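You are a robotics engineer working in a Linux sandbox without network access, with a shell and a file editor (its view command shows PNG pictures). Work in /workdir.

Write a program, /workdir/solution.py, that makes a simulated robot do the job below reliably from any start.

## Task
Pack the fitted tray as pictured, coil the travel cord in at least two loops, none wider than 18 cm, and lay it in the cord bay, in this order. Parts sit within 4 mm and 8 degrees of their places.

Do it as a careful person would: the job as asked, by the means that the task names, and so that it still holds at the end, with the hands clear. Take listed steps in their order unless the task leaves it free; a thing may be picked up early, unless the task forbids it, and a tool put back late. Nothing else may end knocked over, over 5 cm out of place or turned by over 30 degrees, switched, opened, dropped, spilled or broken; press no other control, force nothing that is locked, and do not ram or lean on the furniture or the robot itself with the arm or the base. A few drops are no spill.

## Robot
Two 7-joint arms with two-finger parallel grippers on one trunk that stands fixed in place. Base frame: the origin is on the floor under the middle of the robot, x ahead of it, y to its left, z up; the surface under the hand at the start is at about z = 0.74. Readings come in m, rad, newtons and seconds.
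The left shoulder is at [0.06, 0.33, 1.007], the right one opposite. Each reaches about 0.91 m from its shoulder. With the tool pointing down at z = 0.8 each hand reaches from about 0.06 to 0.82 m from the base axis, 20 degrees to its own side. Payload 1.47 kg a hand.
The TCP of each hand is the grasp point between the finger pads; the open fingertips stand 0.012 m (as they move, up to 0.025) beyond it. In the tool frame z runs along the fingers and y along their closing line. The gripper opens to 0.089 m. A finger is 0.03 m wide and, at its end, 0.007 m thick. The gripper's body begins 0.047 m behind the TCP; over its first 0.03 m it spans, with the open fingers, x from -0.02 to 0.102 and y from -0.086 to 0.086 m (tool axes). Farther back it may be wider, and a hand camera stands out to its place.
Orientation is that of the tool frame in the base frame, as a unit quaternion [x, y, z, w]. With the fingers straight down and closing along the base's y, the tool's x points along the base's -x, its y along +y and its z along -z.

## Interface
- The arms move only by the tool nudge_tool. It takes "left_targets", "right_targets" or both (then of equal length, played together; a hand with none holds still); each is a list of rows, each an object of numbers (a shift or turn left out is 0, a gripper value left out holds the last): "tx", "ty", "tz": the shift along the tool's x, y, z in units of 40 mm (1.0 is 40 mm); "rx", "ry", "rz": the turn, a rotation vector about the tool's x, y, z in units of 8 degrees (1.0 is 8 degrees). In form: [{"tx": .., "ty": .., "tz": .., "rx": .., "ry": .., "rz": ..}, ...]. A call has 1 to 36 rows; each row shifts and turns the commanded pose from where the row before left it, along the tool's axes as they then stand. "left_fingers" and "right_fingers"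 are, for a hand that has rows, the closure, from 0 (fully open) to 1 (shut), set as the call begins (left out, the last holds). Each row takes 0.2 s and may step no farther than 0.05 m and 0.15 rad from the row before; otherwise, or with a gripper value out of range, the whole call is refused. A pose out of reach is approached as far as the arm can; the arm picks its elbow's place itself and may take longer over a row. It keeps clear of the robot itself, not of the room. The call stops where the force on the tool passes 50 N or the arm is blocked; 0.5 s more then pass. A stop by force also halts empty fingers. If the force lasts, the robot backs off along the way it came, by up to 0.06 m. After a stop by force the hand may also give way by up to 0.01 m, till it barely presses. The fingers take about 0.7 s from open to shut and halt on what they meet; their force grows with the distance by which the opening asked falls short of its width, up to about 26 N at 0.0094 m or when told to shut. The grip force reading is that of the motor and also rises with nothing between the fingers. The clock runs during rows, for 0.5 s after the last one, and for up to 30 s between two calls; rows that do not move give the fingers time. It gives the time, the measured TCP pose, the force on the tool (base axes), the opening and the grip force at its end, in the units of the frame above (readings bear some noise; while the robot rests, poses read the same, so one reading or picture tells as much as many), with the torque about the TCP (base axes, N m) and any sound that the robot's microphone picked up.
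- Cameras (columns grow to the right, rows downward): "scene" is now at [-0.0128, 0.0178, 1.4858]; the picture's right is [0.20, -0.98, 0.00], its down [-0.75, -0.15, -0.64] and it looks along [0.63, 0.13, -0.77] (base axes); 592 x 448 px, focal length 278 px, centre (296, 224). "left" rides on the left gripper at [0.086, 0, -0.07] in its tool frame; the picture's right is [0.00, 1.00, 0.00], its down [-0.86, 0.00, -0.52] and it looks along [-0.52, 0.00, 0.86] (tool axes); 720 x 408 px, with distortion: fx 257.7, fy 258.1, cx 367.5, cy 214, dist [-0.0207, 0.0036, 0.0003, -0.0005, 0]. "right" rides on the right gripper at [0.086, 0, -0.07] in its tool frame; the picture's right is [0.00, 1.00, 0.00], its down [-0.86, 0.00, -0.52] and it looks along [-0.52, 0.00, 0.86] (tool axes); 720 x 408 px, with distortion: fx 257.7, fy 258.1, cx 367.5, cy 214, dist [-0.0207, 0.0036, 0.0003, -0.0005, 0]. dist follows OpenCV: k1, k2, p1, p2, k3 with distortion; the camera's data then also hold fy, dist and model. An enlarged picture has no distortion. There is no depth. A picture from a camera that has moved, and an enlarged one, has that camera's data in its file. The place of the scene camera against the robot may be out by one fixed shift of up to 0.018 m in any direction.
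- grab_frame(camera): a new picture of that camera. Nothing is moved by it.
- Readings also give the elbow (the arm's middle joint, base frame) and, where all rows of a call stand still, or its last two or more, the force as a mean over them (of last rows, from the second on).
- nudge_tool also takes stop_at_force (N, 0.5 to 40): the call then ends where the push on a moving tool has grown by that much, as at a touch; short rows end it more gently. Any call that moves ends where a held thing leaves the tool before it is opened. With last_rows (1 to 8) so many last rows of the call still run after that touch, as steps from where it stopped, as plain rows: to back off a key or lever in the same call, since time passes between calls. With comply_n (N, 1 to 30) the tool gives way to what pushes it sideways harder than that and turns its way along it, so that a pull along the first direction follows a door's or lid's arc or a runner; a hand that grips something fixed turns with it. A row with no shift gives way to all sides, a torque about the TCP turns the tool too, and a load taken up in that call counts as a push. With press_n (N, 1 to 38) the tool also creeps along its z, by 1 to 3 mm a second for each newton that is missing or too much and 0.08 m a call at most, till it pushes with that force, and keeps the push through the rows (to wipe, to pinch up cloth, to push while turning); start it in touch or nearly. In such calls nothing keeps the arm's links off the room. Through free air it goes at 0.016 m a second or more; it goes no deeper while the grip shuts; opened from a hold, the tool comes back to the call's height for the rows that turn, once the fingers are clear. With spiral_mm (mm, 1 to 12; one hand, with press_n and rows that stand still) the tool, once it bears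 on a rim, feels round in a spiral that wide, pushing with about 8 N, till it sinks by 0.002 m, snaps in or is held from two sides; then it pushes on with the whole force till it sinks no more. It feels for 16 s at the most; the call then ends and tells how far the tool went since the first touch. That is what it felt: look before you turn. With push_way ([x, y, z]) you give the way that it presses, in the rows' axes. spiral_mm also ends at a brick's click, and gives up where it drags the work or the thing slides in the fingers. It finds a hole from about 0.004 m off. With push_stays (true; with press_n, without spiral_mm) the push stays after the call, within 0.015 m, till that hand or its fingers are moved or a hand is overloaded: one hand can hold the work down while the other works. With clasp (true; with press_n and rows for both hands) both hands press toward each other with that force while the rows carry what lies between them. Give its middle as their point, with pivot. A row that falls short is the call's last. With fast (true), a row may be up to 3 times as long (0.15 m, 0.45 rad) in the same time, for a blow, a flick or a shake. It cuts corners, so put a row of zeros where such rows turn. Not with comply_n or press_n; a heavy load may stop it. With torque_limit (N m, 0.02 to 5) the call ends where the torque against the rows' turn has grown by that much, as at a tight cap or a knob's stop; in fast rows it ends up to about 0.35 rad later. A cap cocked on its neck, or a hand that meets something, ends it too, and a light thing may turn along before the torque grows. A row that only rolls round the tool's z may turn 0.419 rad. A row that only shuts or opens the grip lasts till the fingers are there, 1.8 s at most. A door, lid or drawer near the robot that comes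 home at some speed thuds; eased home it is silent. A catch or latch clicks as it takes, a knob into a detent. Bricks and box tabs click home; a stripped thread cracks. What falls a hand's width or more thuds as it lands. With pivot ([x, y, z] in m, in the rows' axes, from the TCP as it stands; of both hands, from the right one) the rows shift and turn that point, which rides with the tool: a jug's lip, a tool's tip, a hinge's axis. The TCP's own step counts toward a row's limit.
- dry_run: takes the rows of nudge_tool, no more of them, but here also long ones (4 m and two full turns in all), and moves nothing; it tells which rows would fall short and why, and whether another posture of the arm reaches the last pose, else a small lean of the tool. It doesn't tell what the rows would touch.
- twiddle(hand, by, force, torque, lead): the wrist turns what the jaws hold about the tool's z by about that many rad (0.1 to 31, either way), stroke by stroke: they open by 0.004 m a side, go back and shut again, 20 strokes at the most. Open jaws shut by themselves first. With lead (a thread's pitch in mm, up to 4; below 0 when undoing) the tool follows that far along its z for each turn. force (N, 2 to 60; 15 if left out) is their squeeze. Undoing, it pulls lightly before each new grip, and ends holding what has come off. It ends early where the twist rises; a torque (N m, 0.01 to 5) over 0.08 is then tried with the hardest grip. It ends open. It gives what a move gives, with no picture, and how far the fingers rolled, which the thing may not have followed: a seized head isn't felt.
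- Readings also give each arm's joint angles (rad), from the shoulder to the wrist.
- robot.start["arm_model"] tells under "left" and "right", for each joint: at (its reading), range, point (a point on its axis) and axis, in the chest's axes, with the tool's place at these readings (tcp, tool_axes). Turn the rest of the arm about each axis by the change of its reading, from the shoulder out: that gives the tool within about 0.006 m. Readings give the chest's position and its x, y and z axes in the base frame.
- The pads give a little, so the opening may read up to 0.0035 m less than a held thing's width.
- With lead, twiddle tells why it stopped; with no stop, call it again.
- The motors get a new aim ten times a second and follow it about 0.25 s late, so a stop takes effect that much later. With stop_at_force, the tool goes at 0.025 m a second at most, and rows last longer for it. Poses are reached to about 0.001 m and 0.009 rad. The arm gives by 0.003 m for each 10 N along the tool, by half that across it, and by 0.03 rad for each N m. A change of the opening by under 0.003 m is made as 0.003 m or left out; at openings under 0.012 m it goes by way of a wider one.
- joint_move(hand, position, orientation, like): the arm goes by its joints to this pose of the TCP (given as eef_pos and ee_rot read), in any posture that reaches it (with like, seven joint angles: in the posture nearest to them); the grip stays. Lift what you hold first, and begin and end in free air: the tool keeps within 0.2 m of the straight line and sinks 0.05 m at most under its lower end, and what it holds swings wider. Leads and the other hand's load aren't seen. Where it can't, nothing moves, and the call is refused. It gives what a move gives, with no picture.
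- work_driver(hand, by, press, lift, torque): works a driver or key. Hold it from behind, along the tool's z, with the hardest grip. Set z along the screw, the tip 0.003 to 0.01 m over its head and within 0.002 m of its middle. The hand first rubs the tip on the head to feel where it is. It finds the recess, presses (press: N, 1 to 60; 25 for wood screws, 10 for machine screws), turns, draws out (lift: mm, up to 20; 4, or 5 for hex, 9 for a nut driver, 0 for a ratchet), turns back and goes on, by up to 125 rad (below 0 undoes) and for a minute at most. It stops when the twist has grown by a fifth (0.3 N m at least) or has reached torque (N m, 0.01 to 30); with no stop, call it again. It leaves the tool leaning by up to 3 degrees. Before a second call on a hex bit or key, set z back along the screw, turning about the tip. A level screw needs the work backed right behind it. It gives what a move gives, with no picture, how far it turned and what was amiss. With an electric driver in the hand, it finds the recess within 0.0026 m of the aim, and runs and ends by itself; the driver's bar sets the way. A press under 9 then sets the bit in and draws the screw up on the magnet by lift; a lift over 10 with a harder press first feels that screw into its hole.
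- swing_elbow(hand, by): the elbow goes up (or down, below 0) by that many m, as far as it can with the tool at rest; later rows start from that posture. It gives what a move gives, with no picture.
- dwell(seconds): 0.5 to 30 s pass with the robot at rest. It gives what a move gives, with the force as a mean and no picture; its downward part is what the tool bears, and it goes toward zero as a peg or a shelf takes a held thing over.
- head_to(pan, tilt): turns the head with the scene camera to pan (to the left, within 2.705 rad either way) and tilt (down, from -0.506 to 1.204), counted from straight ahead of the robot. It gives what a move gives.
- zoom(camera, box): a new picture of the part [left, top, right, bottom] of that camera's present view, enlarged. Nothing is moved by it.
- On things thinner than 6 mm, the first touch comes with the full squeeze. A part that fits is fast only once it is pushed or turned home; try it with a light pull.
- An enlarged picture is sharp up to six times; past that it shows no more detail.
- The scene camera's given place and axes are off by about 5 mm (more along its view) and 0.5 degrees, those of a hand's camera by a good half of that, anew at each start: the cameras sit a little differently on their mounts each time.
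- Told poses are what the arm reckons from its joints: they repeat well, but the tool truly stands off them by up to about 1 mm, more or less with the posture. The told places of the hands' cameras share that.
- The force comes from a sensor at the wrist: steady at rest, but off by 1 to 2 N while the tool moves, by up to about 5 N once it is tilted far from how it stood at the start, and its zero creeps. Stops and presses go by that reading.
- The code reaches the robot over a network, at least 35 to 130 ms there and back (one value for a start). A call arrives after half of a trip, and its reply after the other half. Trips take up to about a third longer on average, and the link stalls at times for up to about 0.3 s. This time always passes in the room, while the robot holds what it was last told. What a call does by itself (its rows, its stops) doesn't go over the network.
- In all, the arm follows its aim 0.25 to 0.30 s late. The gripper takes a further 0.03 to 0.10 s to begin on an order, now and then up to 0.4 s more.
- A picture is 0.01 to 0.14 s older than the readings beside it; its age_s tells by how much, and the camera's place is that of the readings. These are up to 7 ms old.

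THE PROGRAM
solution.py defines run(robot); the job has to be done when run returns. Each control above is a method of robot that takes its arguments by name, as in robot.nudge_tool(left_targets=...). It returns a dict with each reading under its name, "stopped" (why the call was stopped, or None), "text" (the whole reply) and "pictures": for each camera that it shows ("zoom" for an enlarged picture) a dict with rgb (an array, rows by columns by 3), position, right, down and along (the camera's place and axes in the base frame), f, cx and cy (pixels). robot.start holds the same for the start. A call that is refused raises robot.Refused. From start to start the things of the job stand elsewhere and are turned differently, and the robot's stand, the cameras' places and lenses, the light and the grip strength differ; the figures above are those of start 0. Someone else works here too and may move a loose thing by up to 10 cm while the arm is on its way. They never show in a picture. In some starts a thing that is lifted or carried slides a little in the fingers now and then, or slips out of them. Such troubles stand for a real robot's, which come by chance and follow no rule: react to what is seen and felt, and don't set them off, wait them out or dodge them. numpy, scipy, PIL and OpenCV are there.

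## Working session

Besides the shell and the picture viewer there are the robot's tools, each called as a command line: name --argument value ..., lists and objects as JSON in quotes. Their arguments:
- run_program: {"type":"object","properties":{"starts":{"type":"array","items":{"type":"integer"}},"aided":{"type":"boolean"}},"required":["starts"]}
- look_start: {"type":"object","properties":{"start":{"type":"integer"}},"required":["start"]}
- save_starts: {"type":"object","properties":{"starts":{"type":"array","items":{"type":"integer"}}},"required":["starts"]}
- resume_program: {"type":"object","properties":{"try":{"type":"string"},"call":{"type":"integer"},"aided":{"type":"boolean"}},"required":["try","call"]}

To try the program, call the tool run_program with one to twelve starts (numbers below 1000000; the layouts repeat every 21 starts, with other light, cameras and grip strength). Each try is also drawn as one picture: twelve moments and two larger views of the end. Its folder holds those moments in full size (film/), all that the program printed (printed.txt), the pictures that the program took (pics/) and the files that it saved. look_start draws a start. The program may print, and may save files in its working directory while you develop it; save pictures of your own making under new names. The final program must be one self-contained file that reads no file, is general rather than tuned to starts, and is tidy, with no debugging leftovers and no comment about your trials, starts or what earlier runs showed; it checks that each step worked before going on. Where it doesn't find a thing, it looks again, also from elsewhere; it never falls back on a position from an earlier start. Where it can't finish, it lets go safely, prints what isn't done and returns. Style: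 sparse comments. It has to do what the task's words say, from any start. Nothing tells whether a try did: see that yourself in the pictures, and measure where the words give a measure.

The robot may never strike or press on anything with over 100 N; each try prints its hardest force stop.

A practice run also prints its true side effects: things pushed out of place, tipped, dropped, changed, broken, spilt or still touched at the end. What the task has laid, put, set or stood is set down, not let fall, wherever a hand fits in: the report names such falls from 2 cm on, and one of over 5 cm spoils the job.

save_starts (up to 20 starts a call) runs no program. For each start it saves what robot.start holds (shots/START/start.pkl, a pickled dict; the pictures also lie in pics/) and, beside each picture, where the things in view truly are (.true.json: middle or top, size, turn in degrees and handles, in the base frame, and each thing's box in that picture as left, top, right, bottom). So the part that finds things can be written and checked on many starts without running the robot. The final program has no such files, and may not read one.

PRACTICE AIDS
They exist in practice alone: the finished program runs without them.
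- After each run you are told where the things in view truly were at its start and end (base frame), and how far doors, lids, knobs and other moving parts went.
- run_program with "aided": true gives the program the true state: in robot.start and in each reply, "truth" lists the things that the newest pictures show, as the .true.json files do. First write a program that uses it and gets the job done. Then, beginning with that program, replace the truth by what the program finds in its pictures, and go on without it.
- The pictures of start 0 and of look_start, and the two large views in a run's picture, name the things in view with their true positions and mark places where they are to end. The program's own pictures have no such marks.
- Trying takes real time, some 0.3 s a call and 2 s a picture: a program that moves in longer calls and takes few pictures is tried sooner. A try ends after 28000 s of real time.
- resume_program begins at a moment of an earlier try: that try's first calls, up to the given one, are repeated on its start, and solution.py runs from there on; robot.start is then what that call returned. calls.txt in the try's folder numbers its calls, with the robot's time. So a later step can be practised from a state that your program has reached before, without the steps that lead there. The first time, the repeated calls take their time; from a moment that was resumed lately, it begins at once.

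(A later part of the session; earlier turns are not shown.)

View /tmp/a.png

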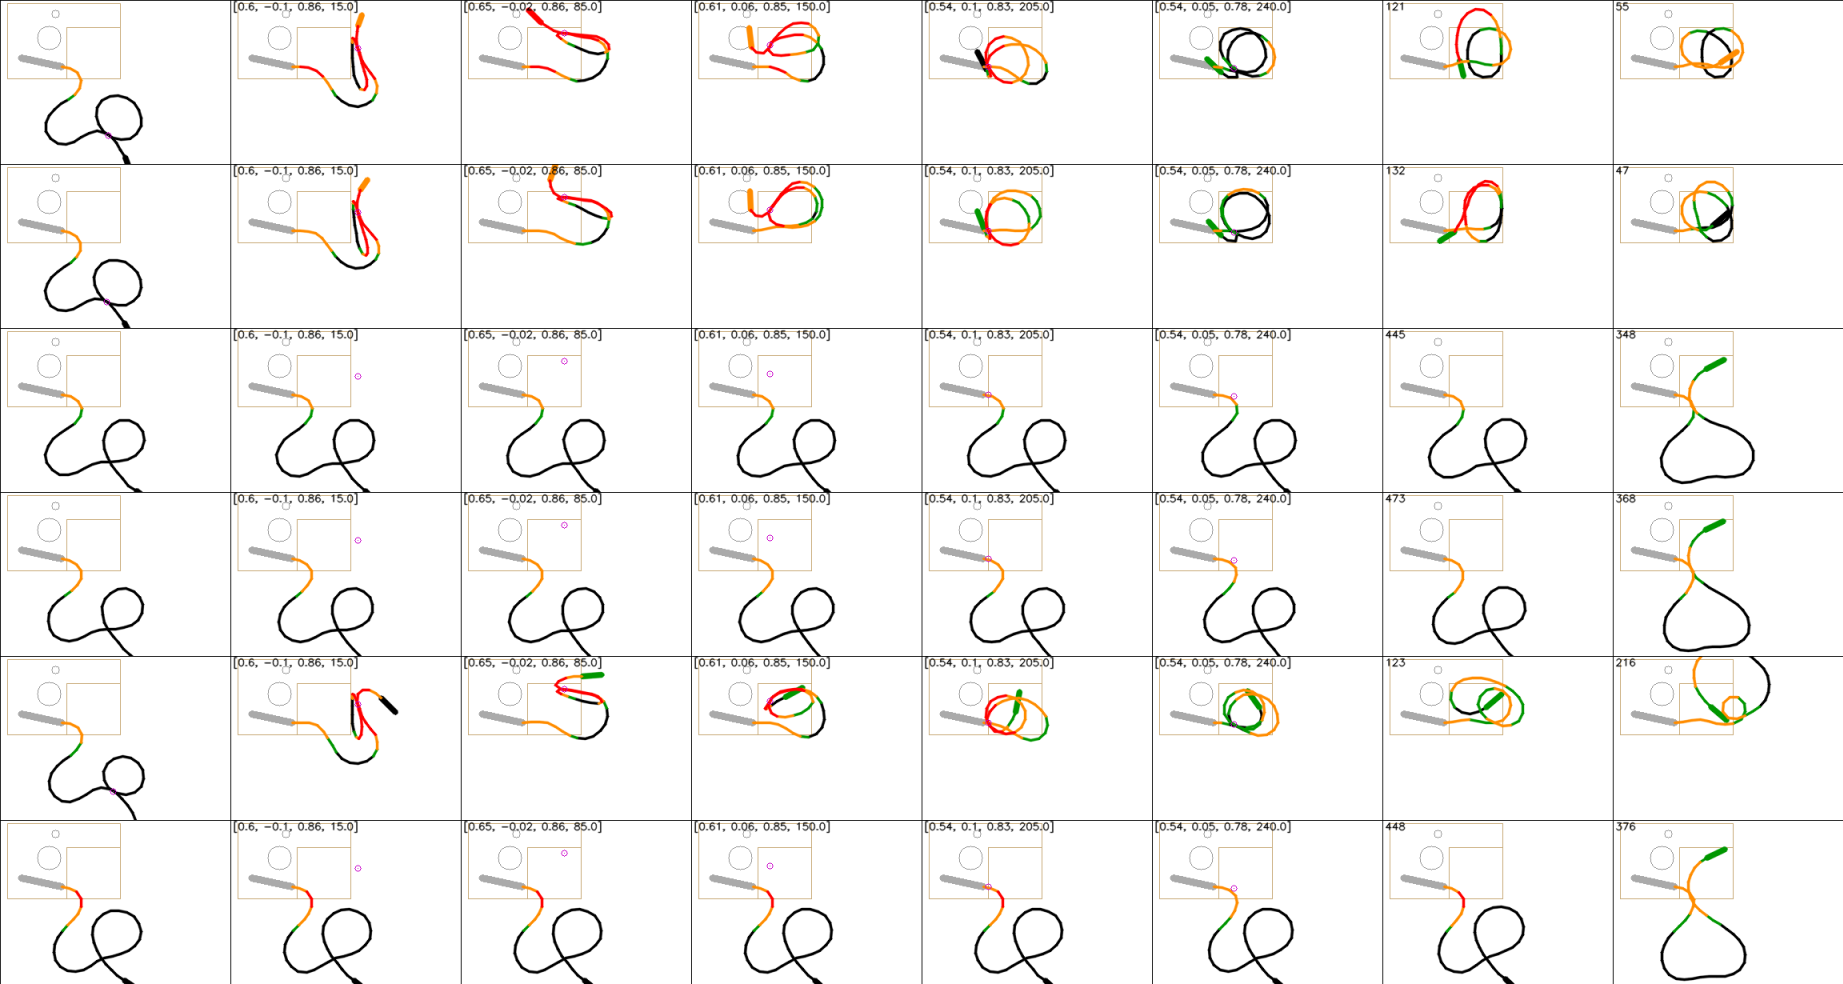

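```bash
cd /workdir && ls && ls dev dev/src runs && wc -l dev/src/*.py
```

```text
MUJOCO_LOG.TXT
__pycache__
dev
pics
runs
shots
solution.py
start0
tab.py
dev:
P1.pkl
P2cam.pkl
P2tcp.pkl
P3avgavg.pkl
P3camcam.pkl
P3camtcp.pkl
P3tcpcam.pkl
P3tcptcp.pkl
base.py
cal2.py
cal3.py
cma.py
cord0.npy
cordlen.py
data.py
e_flip.py
e_pack.py
e_survey.py
e_win.py
exp.py
fit.py
fit3.npy
kin.py
layouts.py
lib.py
mk.sh
mont.py
opt_A.npy
opt_B.npy
p2.py
p2_0.58.npy
p2view.py
p3.py
parts1.py
parts2.py
pq.py
pv.py
rod.py
rod2.py
rodcal.py
rodfit.npy
rodview.py
seq.py
seqview.py
shape.py
shim.py
src
t_carve.py
t_find.py
t_flip.py
t_ik.py
t_plan.py
t_spot.py
t_tr.py
tray1.py
tray2.py
tray3.py
wind.py
wind2.py

dev/src:
00_head.py
10_arm.py
20_view.py
30_fit.py
35_tray.py
40_parts.py
45_find.py
50_room.py
55_move.py
57_look.py
58_pack.py
60_trace.py

runs:
002_start1
003_start0
004_start0
005_start0
006_start0
007_start0
008_start0
009_start0
010_start0
011_start0
012_start0
013_start0
014_start0
014_start1
014_start10
014_start11
014_start2
014_start3
014_start4
014_start5
014_start6
014_start7
014_start8
014_start9
015_start0
016_start0
017_start0
018_start1
   62 dev/src/00_head.py
  150 dev/src/10_arm.py
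   81 dev/src/20_view.py
   43 dev/src/30_fit.py
  112 dev/src/35_tray.py
  103 dev/src/40_parts.py
  127 dev/src/45_find.py
  115 dev/src/50_room.py
   86 dev/src/55_move.py
  133 dev/src/57_look.py
  218 dev/src/58_pack.py
   60 dev/src/60_trace.py
 1290 total
```

```bash
cd /workdir && cat dev/src/00_head.py dev/src/10_arm.py dev/src/20_view.py
```

```text
"""Pack the fitted tray as its leaflet shows, then coil the travel cord into the cord bay."""
import collections
import itertools

import cv2
import numpy as np
from scipy.ndimage import gaussian_filter1d, maximum_filter1d
from scipy.optimize import least_squares
from scipy.spatial import cKDTree
from scipy.spatial.transform import Rotation as Rot

TABLE = 0.74
FLOOR = TABLE + 0.005
RIM = TABLE + 0.0288
UP = np.array([0.0, 0.0, 1.0])
FULL_GAP = 0.0889


class Trouble(Exception):
    """A step did not work out and may be tried again."""


def vec(*values):
    return np.array(values, float)


def unit(v):
    return v / (np.linalg.norm(v, axis=-1, keepdims=True) + 1e-12)


def turn(rotvec):
    return Rot.from_rotvec(rotvec).as_matrix()


def yawed(angle):
    return turn(np.multiply.outer(angle, UP))


def rotvec(R):
    return Rot.from_matrix(R).as_rotvec()


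def heading(v):
    return np.arctan2(v[..., 1], v[..., 0])


def wrap(angle, period=2 * np.pi):
    return (angle + period / 2) % period - period / 2


def resample(line, step):
    """Evenly spaced points along a line of points."""
    length = np.r_[0, np.linalg.norm(np.diff(line[:, :3], axis=0), axis=1).cumsum()]
    s = np.linspace(0, length[-1], int(length[-1] / step) + 2)
    return np.array([np.interp(s, length, column) for column in line.T]).T


def aim(yaw=0.0, pitch=0.0, roll=0.0):
    """Fingers down, tipped toward the heading yaw by pitch; at roll 0 the camera leads."""
    return Rot.from_euler("ZYZ", [yaw, -pitch, roll]).as_matrix() @ np.diag([1.0, -1.0, -1.0])


# ---------------------------------------------------------------- arms

def tip_depth(gap):
    """How far the fingertips stand beyond the TCP at this opening."""
    return np.sqrt(0.055 ** 2 - (gap / 2 - 0.009) ** 2) - 0.03004


class Chain:
    """Kinematics of one arm, for many postures at once."""

    def __init__(self, start, side):
        model = start["arm_model"][side]
        origin, axes = np.array(start["chest position"]), np.array(start["chest axes"])
        self.at = np.array(model["at"])
        self.low, self.high = np.array(model["range"]).T
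        self.points = origin + np.array(model["point"]) @ axes
        self.axes = unit(np.array(model["axis"]) @ axes)
        self.tcp = origin + np.array(model["tcp"]) @ axes
        self.tool = turn(rotvec((np.array(model["tool_axes"]) @ axes).T))
        self.cross = np.array([np.cross(np.eye(3), a) for a in self.axes])
        self.shoulder = self.points[0]

    def forward(self, q):
        q = np.atleast_2d(q)
        R, t = np.tile(np.eye(3), (len(q), 1, 1)), np.zeros((len(q), 3))
        points, axes = np.zeros((2, len(q), 7, 3))
        for i, K in enumerate(self.cross):
            points[:, i], axes[:, i] = R @ self.points[i] + t, R @ self.axes[i]
            d = (q[:, i] - self.at[i])[:, None, None]
            R = R @ (np.eye(3) + np.sin(d) * K + (1 - np.cos(d)) * (K @ K))
            t = points[:, i] - R @ self.points[i]
        return R @ self.tcp + t, R @ self.tool, points, axes

    def near_enough(self, p, R):
        """A quick test that leaves out poses far beyond the arm's reach."""
        return np.linalg.norm(p - 0.247 * R[:, :, 2] - self.shoulder, axis=1) < 0.73

    def inverse(self, p, R, q=None, steps=40):
        """Joint angles with the elbow high, and how far they miss the pose."""
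        p, R = np.atleast_2d(p), np.reshape(R, (-1, 3, 3))
        if q is None:
            q = np.tile([0, 0.3, 0, 1.5, 0, 1.3, 0], (len(p), 1))
            q[:, 0] = np.sign(self.axes[0, 2]) * heading(p - self.shoulder)
            _, Q, _, axes = self.forward(q)
            Q = turn(np.cross(Q[:, :, 2], R[:, :, 2])) @ Q
            sine = (np.cross(Q[:, :, 0], R[:, :, 0]) * R[:, :, 2]).sum(1) * (axes[:, 6, 2] * -1).round()
            q[:, 6] = np.arctan2(sine, (Q[:, :, 0] * R[:, :, 0]).sum(1))
        q = np.array(np.broadcast_to(q, (len(p), 7)))
        for i in range(steps):
            t, Q, points, axes = self.forward(q)
            miss = np.c_[p - t, 0.3 * rotvec(R @ Q.transpose(0, 2, 1))]
            Jt = np.concatenate([np.cross(axes, t[:, None] - points), 0.3 * axes], 2)
            J = Jt.transpose(0, 2, 1)
            wish = np.zeros_like(q)
            wish[:, 2] = -0.3 * q[:, 2] * (i < steps - 8)
            rest = miss[..., None] - J @ wish[..., None]
            step = wish + (Jt @ np.linalg.solve(J @ Jt + 4e-4 * np.eye(6), rest))[..., 0]
            step *= np.minimum(1, 0.4 / (np.abs(step).max(1, keepdims=True) + 1e-9))
            q = np.clip(q + step, self.low + 0.05, self.high - 0.05)
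        return q, np.linalg.norm(miss, axis=1)


class Link:
    """The robot together with its newest readings."""

    def __init__(self, robot):
        self.robot, self.reading = robot, dict(robot.start)

    def call(self, control, **arguments):
        try:
            reply = getattr(self.robot, control)(**arguments)
        except self.robot.Refused as refusal:
            raise Trouble(f"{control} was refused: {refusal}") from None
        self.reading.update(reply)
        return reply


class Hand:
    def __init__(self, link, side):
        self.link, self.side = link, side
        self.chain = Chain(link.reading, side)
        self.mount, self.tint = np.zeros(6), None

    def read(self, name):
        return np.array(self.link.reading[f"{self.side}_{name}"], float)

    @property
    def p(self):
        return self.read("eef_pos")

    @property
    def R(self):
        return Rot.from_quat(self.read("ee_rot")).as_matrix()

    @property
    def gap(self):
        return float(self.read("finger_gap"))

    def rows(self, poses, step=0.035):
        p, R, rows = self.p, self.R, []
        for q, Q in poses:
            spin = rotvec(R.T @ Q)
            n = max(1, int(np.ceil(max(np.linalg.norm(q - p) / step, np.linalg.norm(spin) / 0.135))))
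            for i in range(n):
                values = np.r_[(q - p) @ R @ turn(spin * i / n) / 0.04, np.degrees(spin) / 8] / n
                rows.append(dict(zip(("tx", "ty", "tz", "rx", "ry", "rz"), values.tolist())))
            p, R = q, Q
        return rows

    def follow(self, poses, step=0.035, **options):
        """Move through the poses; gives the reason if the move was stopped."""
        rows = self.rows(poses, step)
        for i in range(0, len(rows), 36):
            reply = self.link.call("nudge_tool", **{f"{self.side}_targets": rows[i:i + 36]}, **options)
            if reply["stopped"]:
                return reply["stopped"]
        return None

    def move(self, p, R=None, step=0.035, **options):
        return self.follow([(np.array(p, float), self.R if R is None else R)], step, **options)

    def jump(self, p, R, like=None):
        """Go to a pose in free air by the joints."""
        if like is None:
            q, miss = self.chain.inverse(p, R)
            if miss[0] > 0.002:
                raise Trouble("a pose is out of reach")
            like = q[0]
        reply = self.link.call("joint_move", hand=self.side, position=np.array(p, float).tolist(),
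                               orientation=Rot.from_matrix(R).as_quat().tolist(), like=like.tolist())
        if reply["stopped"]:
            raise Trouble(f"the {self.side} arm was stopped: {reply['stopped']}")

    def fingers(self, gap):
        closure = float(np.clip(1 - gap / FULL_GAP, 0, 1))
        self.link.call("nudge_tool", **{f"{self.side}_targets": [{}], f"{self.side}_fingers": closure})
        return self.gap

    def look(self, point=None, size=0.1):
        """An undistorted picture: the whole view, or enlarged round a point."""
        box = [0, 0, 720, 408]
        if point is not None:
            c = ((point - self.p) @ self.R - CAMERA_AT) @ CAMERA_AXES
            half = np.clip(129 * size / c[2], 34, 204) * vec(720 / 408, 1)
            middle = np.clip(vec(367, 214) + 258 * c[:2] / c[2], half, vec(720, 408) - half)
            box = np.r_[middle - half, middle + half].round().astype(int).tolist()
        picture = self.link.call("zoom", camera=self.side, box=box)["pictures"]["zoom"]
        return View(picture, self.p, self.gap, self.mount, self.tint)


# ---------------------------------------------------------------- pictures

CAMERA_AT = vec(0.086, 0, -0.07)
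CAMERA_AXES = turn(rotvec(np.array([[0, 1, 0], [-0.8565, 0, -0.5161], [-0.5161, 0, 0.8565]]).T))


def box_points(x, y, z):
    return np.array(list(itertools.product(x, y, z)), float)


def gripper_pieces(gap):
    """Convex pieces that cover the gripper, in tool axes."""
    tip, half = tip_depth(gap), gap / 2
    pieces = [box_points((-0.02, 0.03), (-0.06, 0.06), (-0.065, -0.047))]
    for sign in (-1, 1):
        pad = box_points((-0.016, 0.016), (half - 0.001, half + 0.008), (tip - 0.045, tip + 0.001))
        back = box_points((-0.016, 0.016), (half, half + 0.017), (tip - 0.045, tip - 0.02))
        lever = box_points((-0.016, 0.018), (0.005, half * 0.6 + 0.055), (-0.06, -0.05))
        pieces += [np.r_[pad, back] * [1, sign, 1], np.r_[back[::2], lever] * [1, sign, 1]]
    return pieces


class View:
    """A picture of a hand camera with its place; mount is that hand's correction."""

    def __init__(self, picture, tcp, gap, mount, tint=None):
        self.rgb = cv2.GaussianBlur(np.asarray(picture["rgb"], np.float32), (0, 0), 0.7)
        self.f, self.centre = picture["f"], vec(picture["cx"], picture["cy"]) - 0.5
        self.told = turn(rotvec(np.array([picture["right"], picture["down"], picture["along"]]).T))
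        self.tcp, self.gap, self.tool = tcp, gap, self.told @ CAMERA_AXES.T
        self.tint, self.paints = tint, None
        self.place(mount)

    def place(self, mount):
        self.p = self.tcp + self.tool @ CAMERA_AT + self.told @ mount[:3]
        self.axes = self.told @ turn(mount[3:])

    def project(self, X):
        c = (X - self.p) @ self.axes
        return self.centre + self.f * c[..., :2] / np.maximum(c[..., 2:], 1e-3)

    def scale(self, X):
        """Pixels per metre at this point."""
        return self.f / np.linalg.norm(X - self.p)

    def on_plane(self, uv, z):
        ray = np.concatenate([(uv - self.centre) / self.f, np.ones_like(uv[..., :1])], -1) @ self.axes.T
        return self.p + ray * (z - self.p[2]) / np.minimum(ray[..., 2:], -1e-3)

    def cover(self, pieces):
        mask = np.zeros(self.rgb.shape[:2], np.uint8)
        for piece in pieces:
            hull = cv2.convexHull(np.clip(self.project(piece), -2e4, 2e4).astype(np.float32))
            cv2.fillConvexPoly(mask, (hull * 8).round().astype(np.int32), 1, shift=3)
        return mask > 0

    def gripper(self):
        return self.cover([self.tcp + piece @ self.tool.T for piece in gripper_pieces(self.gap)])


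def sample(image, uv, outside=np.nan):
    """Interpolated values of an image at any array of pixel places."""
    flat = np.asarray(uv, np.float32).reshape(-1, 2)
    grid = np.r_[flat, np.zeros((-len(flat) % 1024, 2), np.float32)].reshape(-1, 1024, 2)
    values = cv2.remap(image, grid, None, cv2.INTER_LINEAR, borderMode=cv2.BORDER_CONSTANT,
                       borderValue=(outside,) * 4)
    return values.reshape(-1, *image.shape[2:])[:len(flat)].reshape(*uv.shape[:-1], *image.shape[2:])


def disc(radius):
    return cv2.getStructuringElement(cv2.MORPH_ELLIPSE, (2 * int(round(radius)) + 1,) * 2)


def viewpoint(eye, target, facing=0.0):
    """The tool pose at which its camera looks from eye at target, the picture's top toward facing."""
    along = unit(target - eye)
    right = unit(np.cross(along, yawed(facing)[:, 0] + 0.3 * UP))
    R = np.array([right, np.cross(along, right), along]).T @ CAMERA_AXES.T
    return eye - R @ CAMERA_AT, R
```

```bash
cd /workdir && cat dev/src/30_fit.py dev/src/35_tray.py dev/src/40_parts.py dev/src/45_find.py
```

```text
# ---------------------------------------------------------------- fitting models to edges

def find_edges(image, uv, normals, reach, falling=False):
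    """Distance along each normal to the nearest clear edge (bright to dark if falling), else NaN."""
    steps = np.arange(-reach - 1, reach + 1.1, 0.5)
    profile = sample(image, uv[:, None] + steps[:, None] * normals[:, None])
    slope = profile[:, :-2] - profile[:, 2:]
    slope = slope if falling else np.linalg.norm(slope, axis=2) / 1.7
    hidden, slope = np.isnan(slope).any(1), np.nan_to_num(slope)
    peaks = np.where((slope[:, 1:-1] >= slope[:, :-2]) & (slope[:, 1:-1] >= slope[:, 2:]), slope[:, 1:-1], 0)
    i = (np.sqrt(peaks.clip(0)) * np.exp(-0.5 * (steps[2:-2] / reach) ** 2)).argmax(1)
    a, b, c = (slope[np.arange(len(uv)), i + k] for k in range(3))
    offset = steps[i + 2] + 0.25 * np.clip((a - c) / (a - 2 * b + c - 1e-9), -1, 1)
    return np.where((peaks[np.arange(len(uv)), i] > 2) & ~hidden, offset, np.nan)


def settle(guess, spread, gather, reaches):
    """Robust fit; gather(x, reach) finds edges and gives their distances as a function of x.

    Gives the parameters and the share of the visible edge points that agree with them."""
    guess, spread = np.array(guess, float), np.array(spread, float)
    x, error = guess, np.zeros(0)
    for reach in reaches:
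        distances = gather(x, reach)
        error = distances(x)
        J = np.array([distances(x + 1e-5 * e) - error for e in np.eye(len(x))]).T / 1e-5
        found, step = ~np.isnan(error), np.zeros(len(x))
        J, r = J[found], error[found]
        for scale in np.geomspace(reach, max(0.5, reach / 6), 6):
            w = 0.3 / (1 + ((r + J @ step) / scale) ** 2) / max(1, reach / 3) ** 2
            step = -np.linalg.solve((J.T * w) @ J + np.diag(spread ** -2), J.T @ (w * r) + (x - guess) / spread ** 2)
        x = x + step
        error[found] += J @ step
    return x, (np.abs(error) < 1.2).sum() / max(len(error), 30)


def masked(view, pieces=()):
    """The picture with the gripper and these pieces blanked out."""
    image = view.rgb.copy()
    image[view.gripper() | view.cover(pieces)] = np.nan
    return image


# ---------------------------------------------------------------- the tray

TRAY_HALF = vec(0.125, 0.188)
RING_TOP = TABLE + 0.0175
RINGS = {"nozzle": (0.090, 0.150, 0.0282), "spray": (0.090, 0.028, 0.0167), "diffuser": (0.010, 0.048, 0.0427)}
RING_WALL = 0.0024


def tray_edges(eye, inner):
    """Points on the tray's level edges, and their bright-to-dark directions, in its own frame."""
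    edges = []

    def line(a, b, z, way):
        points = np.linspace([*a, z], [*b, z], int(np.linalg.norm(np.subtract(a, b)) / 0.006))
        edges.append(np.c_[points, np.tile([*way, 0], (len(points), 1))])

    for way in vec([1, 0], [-1, 0], [0, 1], [0, -1]):
        side = way[::-1] * (TRAY_HALF - 0.015)
        z = RIM if inner or eye[:2] @ way < np.abs(way) @ TRAY_HALF else TABLE
        line(way * TRAY_HALF - side, way * TRAY_HALF + side, z, way)
        if inner:
            middle, side = vec(0.090, 0.085) + way * [0.0211, 0.0242], way[::-1] * 0.017
            line(middle - side, middle + side, RING_TOP, way)
    if inner:
        for sign in (-1, 1):
            line((0.0452 + sign * 0.0018, -0.17), (0.0452 + sign * 0.0018, -0.02), RIM, (sign, 0))
            line((-0.045, -0.0102 + sign * 0.0018), (0.035, -0.0102 + sign * 0.0018), RIM, (0, sign))
        for x, y, radius in RINGS.values():
            ways = yawed(np.arange(0, 2 * np.pi, 0.005 / radius))[:, :, 0]
            edges.append(np.c_[vec(x, y, RING_TOP) + radius * ways, -ways])
            edges.append(np.c_[vec(x, y, RING_TOP) + (radius + RING_WALL) * ways, ways])
    return np.split(np.concatenate(edges), 2, axis=1)


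def from_tray(tray, points):
    return points @ yawed(tray[2]).T + [tray[0], tray[1], 0]


def to_tray(tray, points):
    return (points - [tray[0], tray[1], 0]) @ yawed(tray[2])


def warmth(image):
    return np.log((image[..., 0] + 4) / (image[..., 2] + 4))


def spot_tray(view):
    """Rough pose (x, y, yaw) of the warm rectangle on the cool table, or None."""
    step = 0.004
    image = warmth(masked(view))
    middle = view.on_plane(view.centre, TABLE) * [1, 1, 0]
    grid = np.mgrid[-100:101, -125:126, 0:1][..., 0].transpose(1, 2, 0) * step + UP * (TABLE + 0.015)
    a, b = np.round(2 * TRAY_HALF / step / 2).astype(int)
    best = (0.08, None)
    for yaw in np.radians(np.arange(-20, 21, 4)):
        points = middle + grid @ yawed(yaw).T
        flat = sample(image, view.project(points))
        known = np.isfinite(flat).astype(np.float32)

        def mean(top, bottom, left, right):
            kernel = np.zeros((2 * a + 13, 2 * b + 13), np.float32)
            kernel[top:bottom, left:right] = 1
            total, count = (cv2.filter2D(m, -1, kernel, borderType=cv2.BORDER_CONSTANT)
                            for m in (np.nan_to_num(flat), known))
            return np.where(count > 0.25 * kernel.sum(), total / (count + 1), np.nan)

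        steps = [mean(6, 12, 6, -6) - mean(0, 6, 6, -6), mean(6, -6, 6, 12) - mean(6, -6, 0, 6),
                 mean(6, -6, -12, -6) - mean(6, -6, -6, None)]
        score = np.nan_to_num(np.prod(np.clip(steps, 0, None), 0) ** (1 / 3))
        i = np.unravel_index(score.argmax(), score.shape)
        if score[i] > best[0]:
            best = (score[i], vec(*points[i][:2], yaw))
    return best[1]


def fit_tray(views, tray, hidden=(), hands=None, reaches=(9, 5, 3, 2, 1.5)):
    """The tray's pose from its edges; with hands (one for each view) their camera mounts are fitted too."""
    images = [masked(view, hidden) for view in views]
    owners = list(dict.fromkeys(hands or []))

    def mount(x):
        for view, hand in zip(views, hands or []):
            view.place(x[3 + 6 * owners.index(hand):][:6])

    def gather(x, reach):
        mount(x)
        marks = []
        for view, image in zip(views, images):
            image = image[..., 0].copy() if reach < 4 else 100 * warmth(image)
            points, ways = tray_edges(to_tray(x, view.p), reach < 4)
            uv, out, on = (view.project(from_tray(x, points + 1e-4 * d)) for d in (0, ways, np.cross(ways, UP)))
            normals = unit(on - uv)[:, ::-1] * [1, -1]
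            normals *= np.sign((normals * (out - uv)).sum(1))[:, None]
            seen = np.isfinite(sample(image, uv))
            uv, normals = uv[seen], normals[seen]
            offsets = find_edges(image, uv, normals, reach * max(1, view.scale(from_tray(x, UP * RIM)) / 800), True)
            marks.append((points[seen], uv + offsets[:, None] * normals, normals))

        def distances(y):
            mount(y)
            return np.concatenate([((view.project(from_tray(y, points)) - uv) * normals).sum(1)
                                   for view, (points, uv, normals) in zip(views, marks)])
        return distances

    x, share = settle(np.concatenate([tray] + [hand.mount for hand in owners]),
                      [0.02, 0.02, 0.05] + [0.004, 0.004, 0.005, 0.006, 0.006, 0.006] * len(owners), gather, reaches)
    mount(x)
    for i, hand in enumerate(owners):
        hand.mount = x[3 + 6 * i:][:6]
    return x[:3], share


# ---------------------------------------------------------------- the parts

def loft(levels, a, b=None, power=2.0, corners=40):
    """Convex pieces between rounded sections along z, from millimetres."""
    angle = np.arange(corners) * 2 * np.pi / corners
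    circle = np.c_[np.cos(angle), np.sin(angle)]
    sections = [np.c_[np.sign(circle) * np.abs(circle) ** (2 / e) * [x, y], np.full(corners, z)] / 1000
                for z, x, y, e in np.broadcast(levels, a, a if b is None else b, power)]
    return [np.r_[low, high] for low, high in zip(sections, sections[1:])]


def laid(pieces, way, at=(0, 0, 0)):
    """The same pieces with their z along a level direction."""
    axes = np.array([np.cross(UP, way), UP, way])
    return [piece @ axes + at for piece in pieces]


HANDLE_WAY = yawed(np.radians(-101.3))[:, 0]
SHAPES = {
    "diffuser": loft([0, 13, 18, 28.5, 36.5, 56], [40, 40, 37, 29.2, 25.5, 25.5]),
    "nozzle": loft([0, 15.5, 27.7, 35.6, 44.4, 54], [25.5, 25.5, 27.2, 27.6, 28, 28],
                   [25.5, 25.5, 20, 15.5, 10.4, 7.5], [2, 2, 2.3, 2.55, 2.7, 3]),
    "adapter": loft([0, 38.5], 19, 16, 12) + loft([38.5, 40], [19, 17.8], [16, 14.8], 12),
    "spray": loft([0, 49.3], 14) + loft([49.3, 58], 10.3) + loft([58, 69.7], 5.6),
    "cap": loft([0, 22.6, 24], [14, 14, 12.55]),
    "brush": laid(loft([-75, -71, 7], [5, 8, 8]) + loft([7, 73], 15.7), vec(1, 0, 0), 0.0155 * UP),
    "dryer": laid(loft([0, 3, 10, 20, 32, 60, 80, 100, 120, 140, 162],
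                       [8.5, 16.8, 24, 29.9, 34.5, 36.6, 33.6, 28.9, 25.1, 21.9, 20.7]), vec(1, 0, 0))
    + laid(loft([25, 52, 100, 119, 120, 136], [16.8, 17.8, 16.4, 13.1, 6.5, 5], [14, 14.8, 13.9, 12.7, 7.9, 4], 2.8),
           HANDLE_WAY, (0.054, 0, 0)),
    "plug": laid(loft([-34, -15.3, -13, 10.6, 13.3, 17.9], [5.4, 6.9, 9.6, 13.4, 16.9, 16.3],
                      [5.2, 7, 7.8, 9, 9, 9]), vec(1, 0, 0)),
}


def frame(p, R):
    T = np.eye(4)
    T[:3, :3], T[:3, 3] = R, p
    return T


def moved(T, points):
    return points @ T[:3, :3].T + T[:3, 3]


def placed(name, T):
    return [moved(T, piece) for piece in SHAPES[name]]


def outline(view, pieces, step):
    """Points that make up the silhouette of the pieces, and its outward normals in the picture."""
    hulls = []
    for piece in pieces:
        uv = view.project(piece)
        ring = cv2.convexHull(uv.astype(np.float32), returnPoints=False)[:, 0]
        ring = np.r_[ring, ring[0]]
        sides = np.diff(uv[ring], axis=0)
        normals = unit(sides)[:, ::-1] * [1, -1]
        hulls.append((piece[ring], np.r_[0, np.linalg.norm(sides, axis=1).cumsum()], normals,
                      (uv[ring[1:]] * normals).sum(1)))
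    points, ways = [], []
    for corners, length, normals, _ in hulls:
        s = np.arange(step / 2, length[-1], max(step, length[-1] / 400))
        points.append(np.array([np.interp(s, length, c) for c in corners.T]).T)
        ways.append(normals[np.searchsorted(length, s) - 1])
    points, ways = np.concatenate(points), np.concatenate(ways)
    beyond = view.project(points) + 0.6 * ways
    free = np.all([(beyond @ normals.T - level).max(1) > 0 for _, _, normals, level in hulls], 0)
    return points[free], ways[free]


def fit_shape(name, T, views, spread, reaches, about=None, hidden=(), above=0):
    """The pose near T at which the shape's silhouette meets the edges, and the share that does.

    spread: how far it may shift (m) and turn (rad) along the axes of the frame about; reaches in mm."""
    about = frame(T[:3, 3], np.eye(3)) if about is None else about
    free = np.flatnonzero(spread)
    images = [masked(view, hidden) for view in views]
    inside = np.linalg.solve(about, T)

    def pose(x):
        change = np.zeros(6)
        change[free] = x
        return about @ frame(change[:3], turn(change[3:])) @ inside

    def gather(x, reach):
        marks, now = [], pose(x)
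        for view, image in zip(views, images):
            scale = view.scale(now[:3, 3]) / 1000
            points, normals = outline(view, placed(name, now), max(2.5, 2 * scale))
            seen = np.isfinite(sample(image, view.project(points))[:, 0]) & (points[:, 2] > above)
            if seen.sum() > 5:
                uv, normals = view.project(points[seen]), normals[seen]
                offsets = find_edges(image, uv, normals, max(1.5, reach * scale))
                marks.append((view, moved(np.linalg.inv(now), points[seen]), uv + offsets[:, None] * normals,
                              normals / max(scale, 0.7)))
        return lambda y: np.concatenate([np.zeros(0)] + [
            ((view.project(moved(pose(y), points)) - uv) * normals).sum(1) for view, points, uv, normals in marks])

    x, share = settle(np.zeros(len(free)), np.array(spread)[free], gather, reaches)
    return pose(x), share


# ---------------------------------------------------------------- finding the parts

# Logarithmic brightness, red/green and blue/green against the table, then the spread of each.
PAINTS = {
    "table": (-0.15, 0.0, 0.0, 0.3, 0.02, 0.02),
    "tray": (-0.15, 0.17, -0.22, 0.4, 0.03, 0.04),
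    "grey": (-0.7, 0.06, -0.02, 0.3, 0.025, 0.02),
    "white": (0.0, 0.1, -0.07, 0.35, 0.028, 0.025),
    "black": (-1.7, 0.06, -0.04, 0.45, 0.08, 0.07),
    "pink": (-0.3, 0.5, 0.08, 0.45, 0.17, 0.07),
    "wood": (-0.7, 0.31, -0.32, 0.45, 0.07, 0.11),
    "blue": (-0.7, -0.26, 0.36, 0.4, 0.11, 0.12),
}
COATS = {
    "diffuser": ["black grey"] * 3 + ["black"] * 2,
    "nozzle": ["grey"] * 4 + ["grey black"],
    "adapter": ["white grey", "white"],
    "spray": ["pink white", "white", "white"],
    "cap": ["pink"] * 2,
    "brush": ["wood", "wood", "wood black"],
    "dryer": ["blue black"] * 3 + ["blue"] * 5 + ["blue black"] * 7,
    "plug": ["black"] * 5,
}
# The turn after which a part looks the same again; round parts have none.
PERIODS = {"nozzle": np.pi, "adapter": np.pi, "brush": 2 * np.pi, "dryer": 2 * np.pi, "plug": 2 * np.pi}


def tones(image):
    r, g, b = np.moveaxis(np.log(image + 6), -1, 0)
    return np.stack([(r + g + b) / 3, r - g, b - g], -1)


def table_tint(views, tray):
    """The colour of the table in one camera's pictures, taken round the front of the tray."""
    spots = from_tray(tray, box_points(np.arange(-0.3, 0.1, 0.01), np.arange(-0.35, 0.35, 0.01), [TABLE]))
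    spots = spots[(np.abs(to_tray(tray, spots)[:, :2]) > TRAY_HALF + 0.04).any(1)]
    return np.nanmedian(np.concatenate([tones(sample(masked(view), view.project(spots))) for view in views]), 0)


def paints(view):
    """How likely each pixel shows each paint; NaN on the gripper."""
    if view.paints is None:
        tone = tones(view.rgb) - view.tint.astype(np.float32)
        free = ~view.gripper()
        ground = [tone[..., 0][free & (np.abs(tone[..., 1:] - PAINTS[name][1:3]).max(2) < 0.04)] - brighter
                  for name, brighter in (("table", 0), ("tray", 0.12))]
        tone[..., 0] -= np.percentile(np.concatenate(ground + [np.zeros(200)]), 70)
        fits = {name: (1 + (((tone - p[:3]) / p[3:]) ** 2).sum(2) / 8) ** -5.5 / p[3:].prod()
                for name, p in zip(PAINTS, np.float32(list(PAINTS.values())))}
        total = np.where(free, sum(fits.values()) + 3, np.nan)
        view.paints = {name: fit / total for name, fit in fits.items()}
    return view.paints


def coat(view, names):
    return sum(paints(view)[name] for name in names.split())


def average(values, axis=None, default=0.0):
    """Mean of the known values, drawn toward the default where there are hardly any."""
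    return (np.nansum(values, axis) + 0.5 * default) / (np.isfinite(values).sum(axis) + 0.5)


def likeness(name, T, views):
    """How well the colours inside the silhouette suit the part, in the worse half of the views."""
    rates = []
    for view in views:
        best = np.full(view.rgb.shape[:2], -1, np.float32)
        for piece, names in zip(placed(name, T), COATS[name]):
            mask = view.cover([piece.mean(0) + 0.9 * (piece - piece.mean(0))])
            best[mask] = np.maximum(best[mask], coat(view, names)[mask])
        if (best >= 0).sum() > 80:
            rates.append(best[best >= 0].mean())
    return np.mean(sorted(rates)[:len(rates) // 2 + 1]) if rates else 0.0


def guesses(name, views, spots, postures, count=4):
    """Likely poses of a part that lies in one of the postures at one of the spots, by colour alone."""
    inner, outer, images = [], [], []
    for piece, names in zip(SHAPES[name], COATS[name]):
        way = piece[2::10] - piece.mean(0)
        inner.append(piece.mean(0) + 0.7 * way)
        outer.append(piece[2::10] + 0.008 * unit(way))
        images.append([coat(view, names) for view in views])

    def rate(points, pictures):
        return average(np.array([sample(image, view.project(points)) for view, image in zip(views, pictures)]), 0, 0.3)

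    core = len(inner) // 2
    rated = []
    for posture in postures:
        turned = frame(moved(posture, inner[core].mean(0)) * [-1, -1, 0], np.eye(3)) @ posture
        rough = rate(spots[:, None] + moved(turned, inner[core][::3]), images[core]).mean(1)
        near = spots[np.argsort(-rough)[:min(2500, (rough > 0.35).sum() + 1)], None]
        score = np.mean([rate(near + moved(turned, a), pictures).mean(1) ** 2
                         - 0.6 * rate(near + moved(turned, b), pictures).mean(1) ** 2
                         for a, b, pictures in zip(inner, outer, images)], 0)
        rated += [(score[i], near[i, 0], turned) for i in np.argsort(-score)[:150]]
    picks = []
    for _, spot, turned in sorted(rated, key=lambda entry: -entry[0]):
        alike = [np.abs(turned[:2, :2] - other[:2, :2]).max() for at, other in picks if np.abs(spot - at).max() < 0.025]
        if len(picks) < count and len(alike) < 2 and min(alike, default=1) > 0.6:
            picks.append((spot, turned))
    return [frame(spot, np.eye(3)) @ turned for spot, turned in picks]


def best_fit(name, starts, views, spread, reaches, **options):
    """The best pose reached from several starts, and its score from 0 to 1."""
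    fits = [fit_shape(name, T, views, spread, reaches, **options) for T in starts]
    return max([(T, share * likeness(name, T, views)) for T, share in fits], key=lambda fit: fit[1])


def find(name, views, spots):
    """The best pose of a part that rests at one of the spots, and its score."""
    rest = frame(0.042 * UP, turn([0.24, 0.14, 0])) if name == "dryer" else frame(0.009 * UP * (name == "plug"), np.eye(3))
    yaws = np.arange(0, PERIODS.get(name, 0.1), np.pi / 8 if name in ("nozzle", "adapter") else np.pi / 16)
    spread = vec(0.01, 0.01, 0, 0, 0, 0.3 * (name in PERIODS))
    starts = guesses(name, views, spots, [frame(0, yawed(yaw)) @ rest for yaw in yaws], 6 if name in PERIODS else 4)
    T, _ = best_fit(name, starts, views, spread, (7, 5, 3, 2))
    twists = {"nozzle": (0, -0.3, 0.3), "adapter": (0, np.pi / 2)}.get(name, (0,))
    for _ in range(2):
        starts = [frame(T[:3, 3] + shift, yawed(twist) @ T[:3, :3])
                  for twist in twists for shift in box_points((-0.002, 0.002), (-0.002, 0.002), [0])]
        T, score = best_fit(name, starts + [T], views, spread, (4, 2.5, 1.5, 1.5))
    return T, score
```

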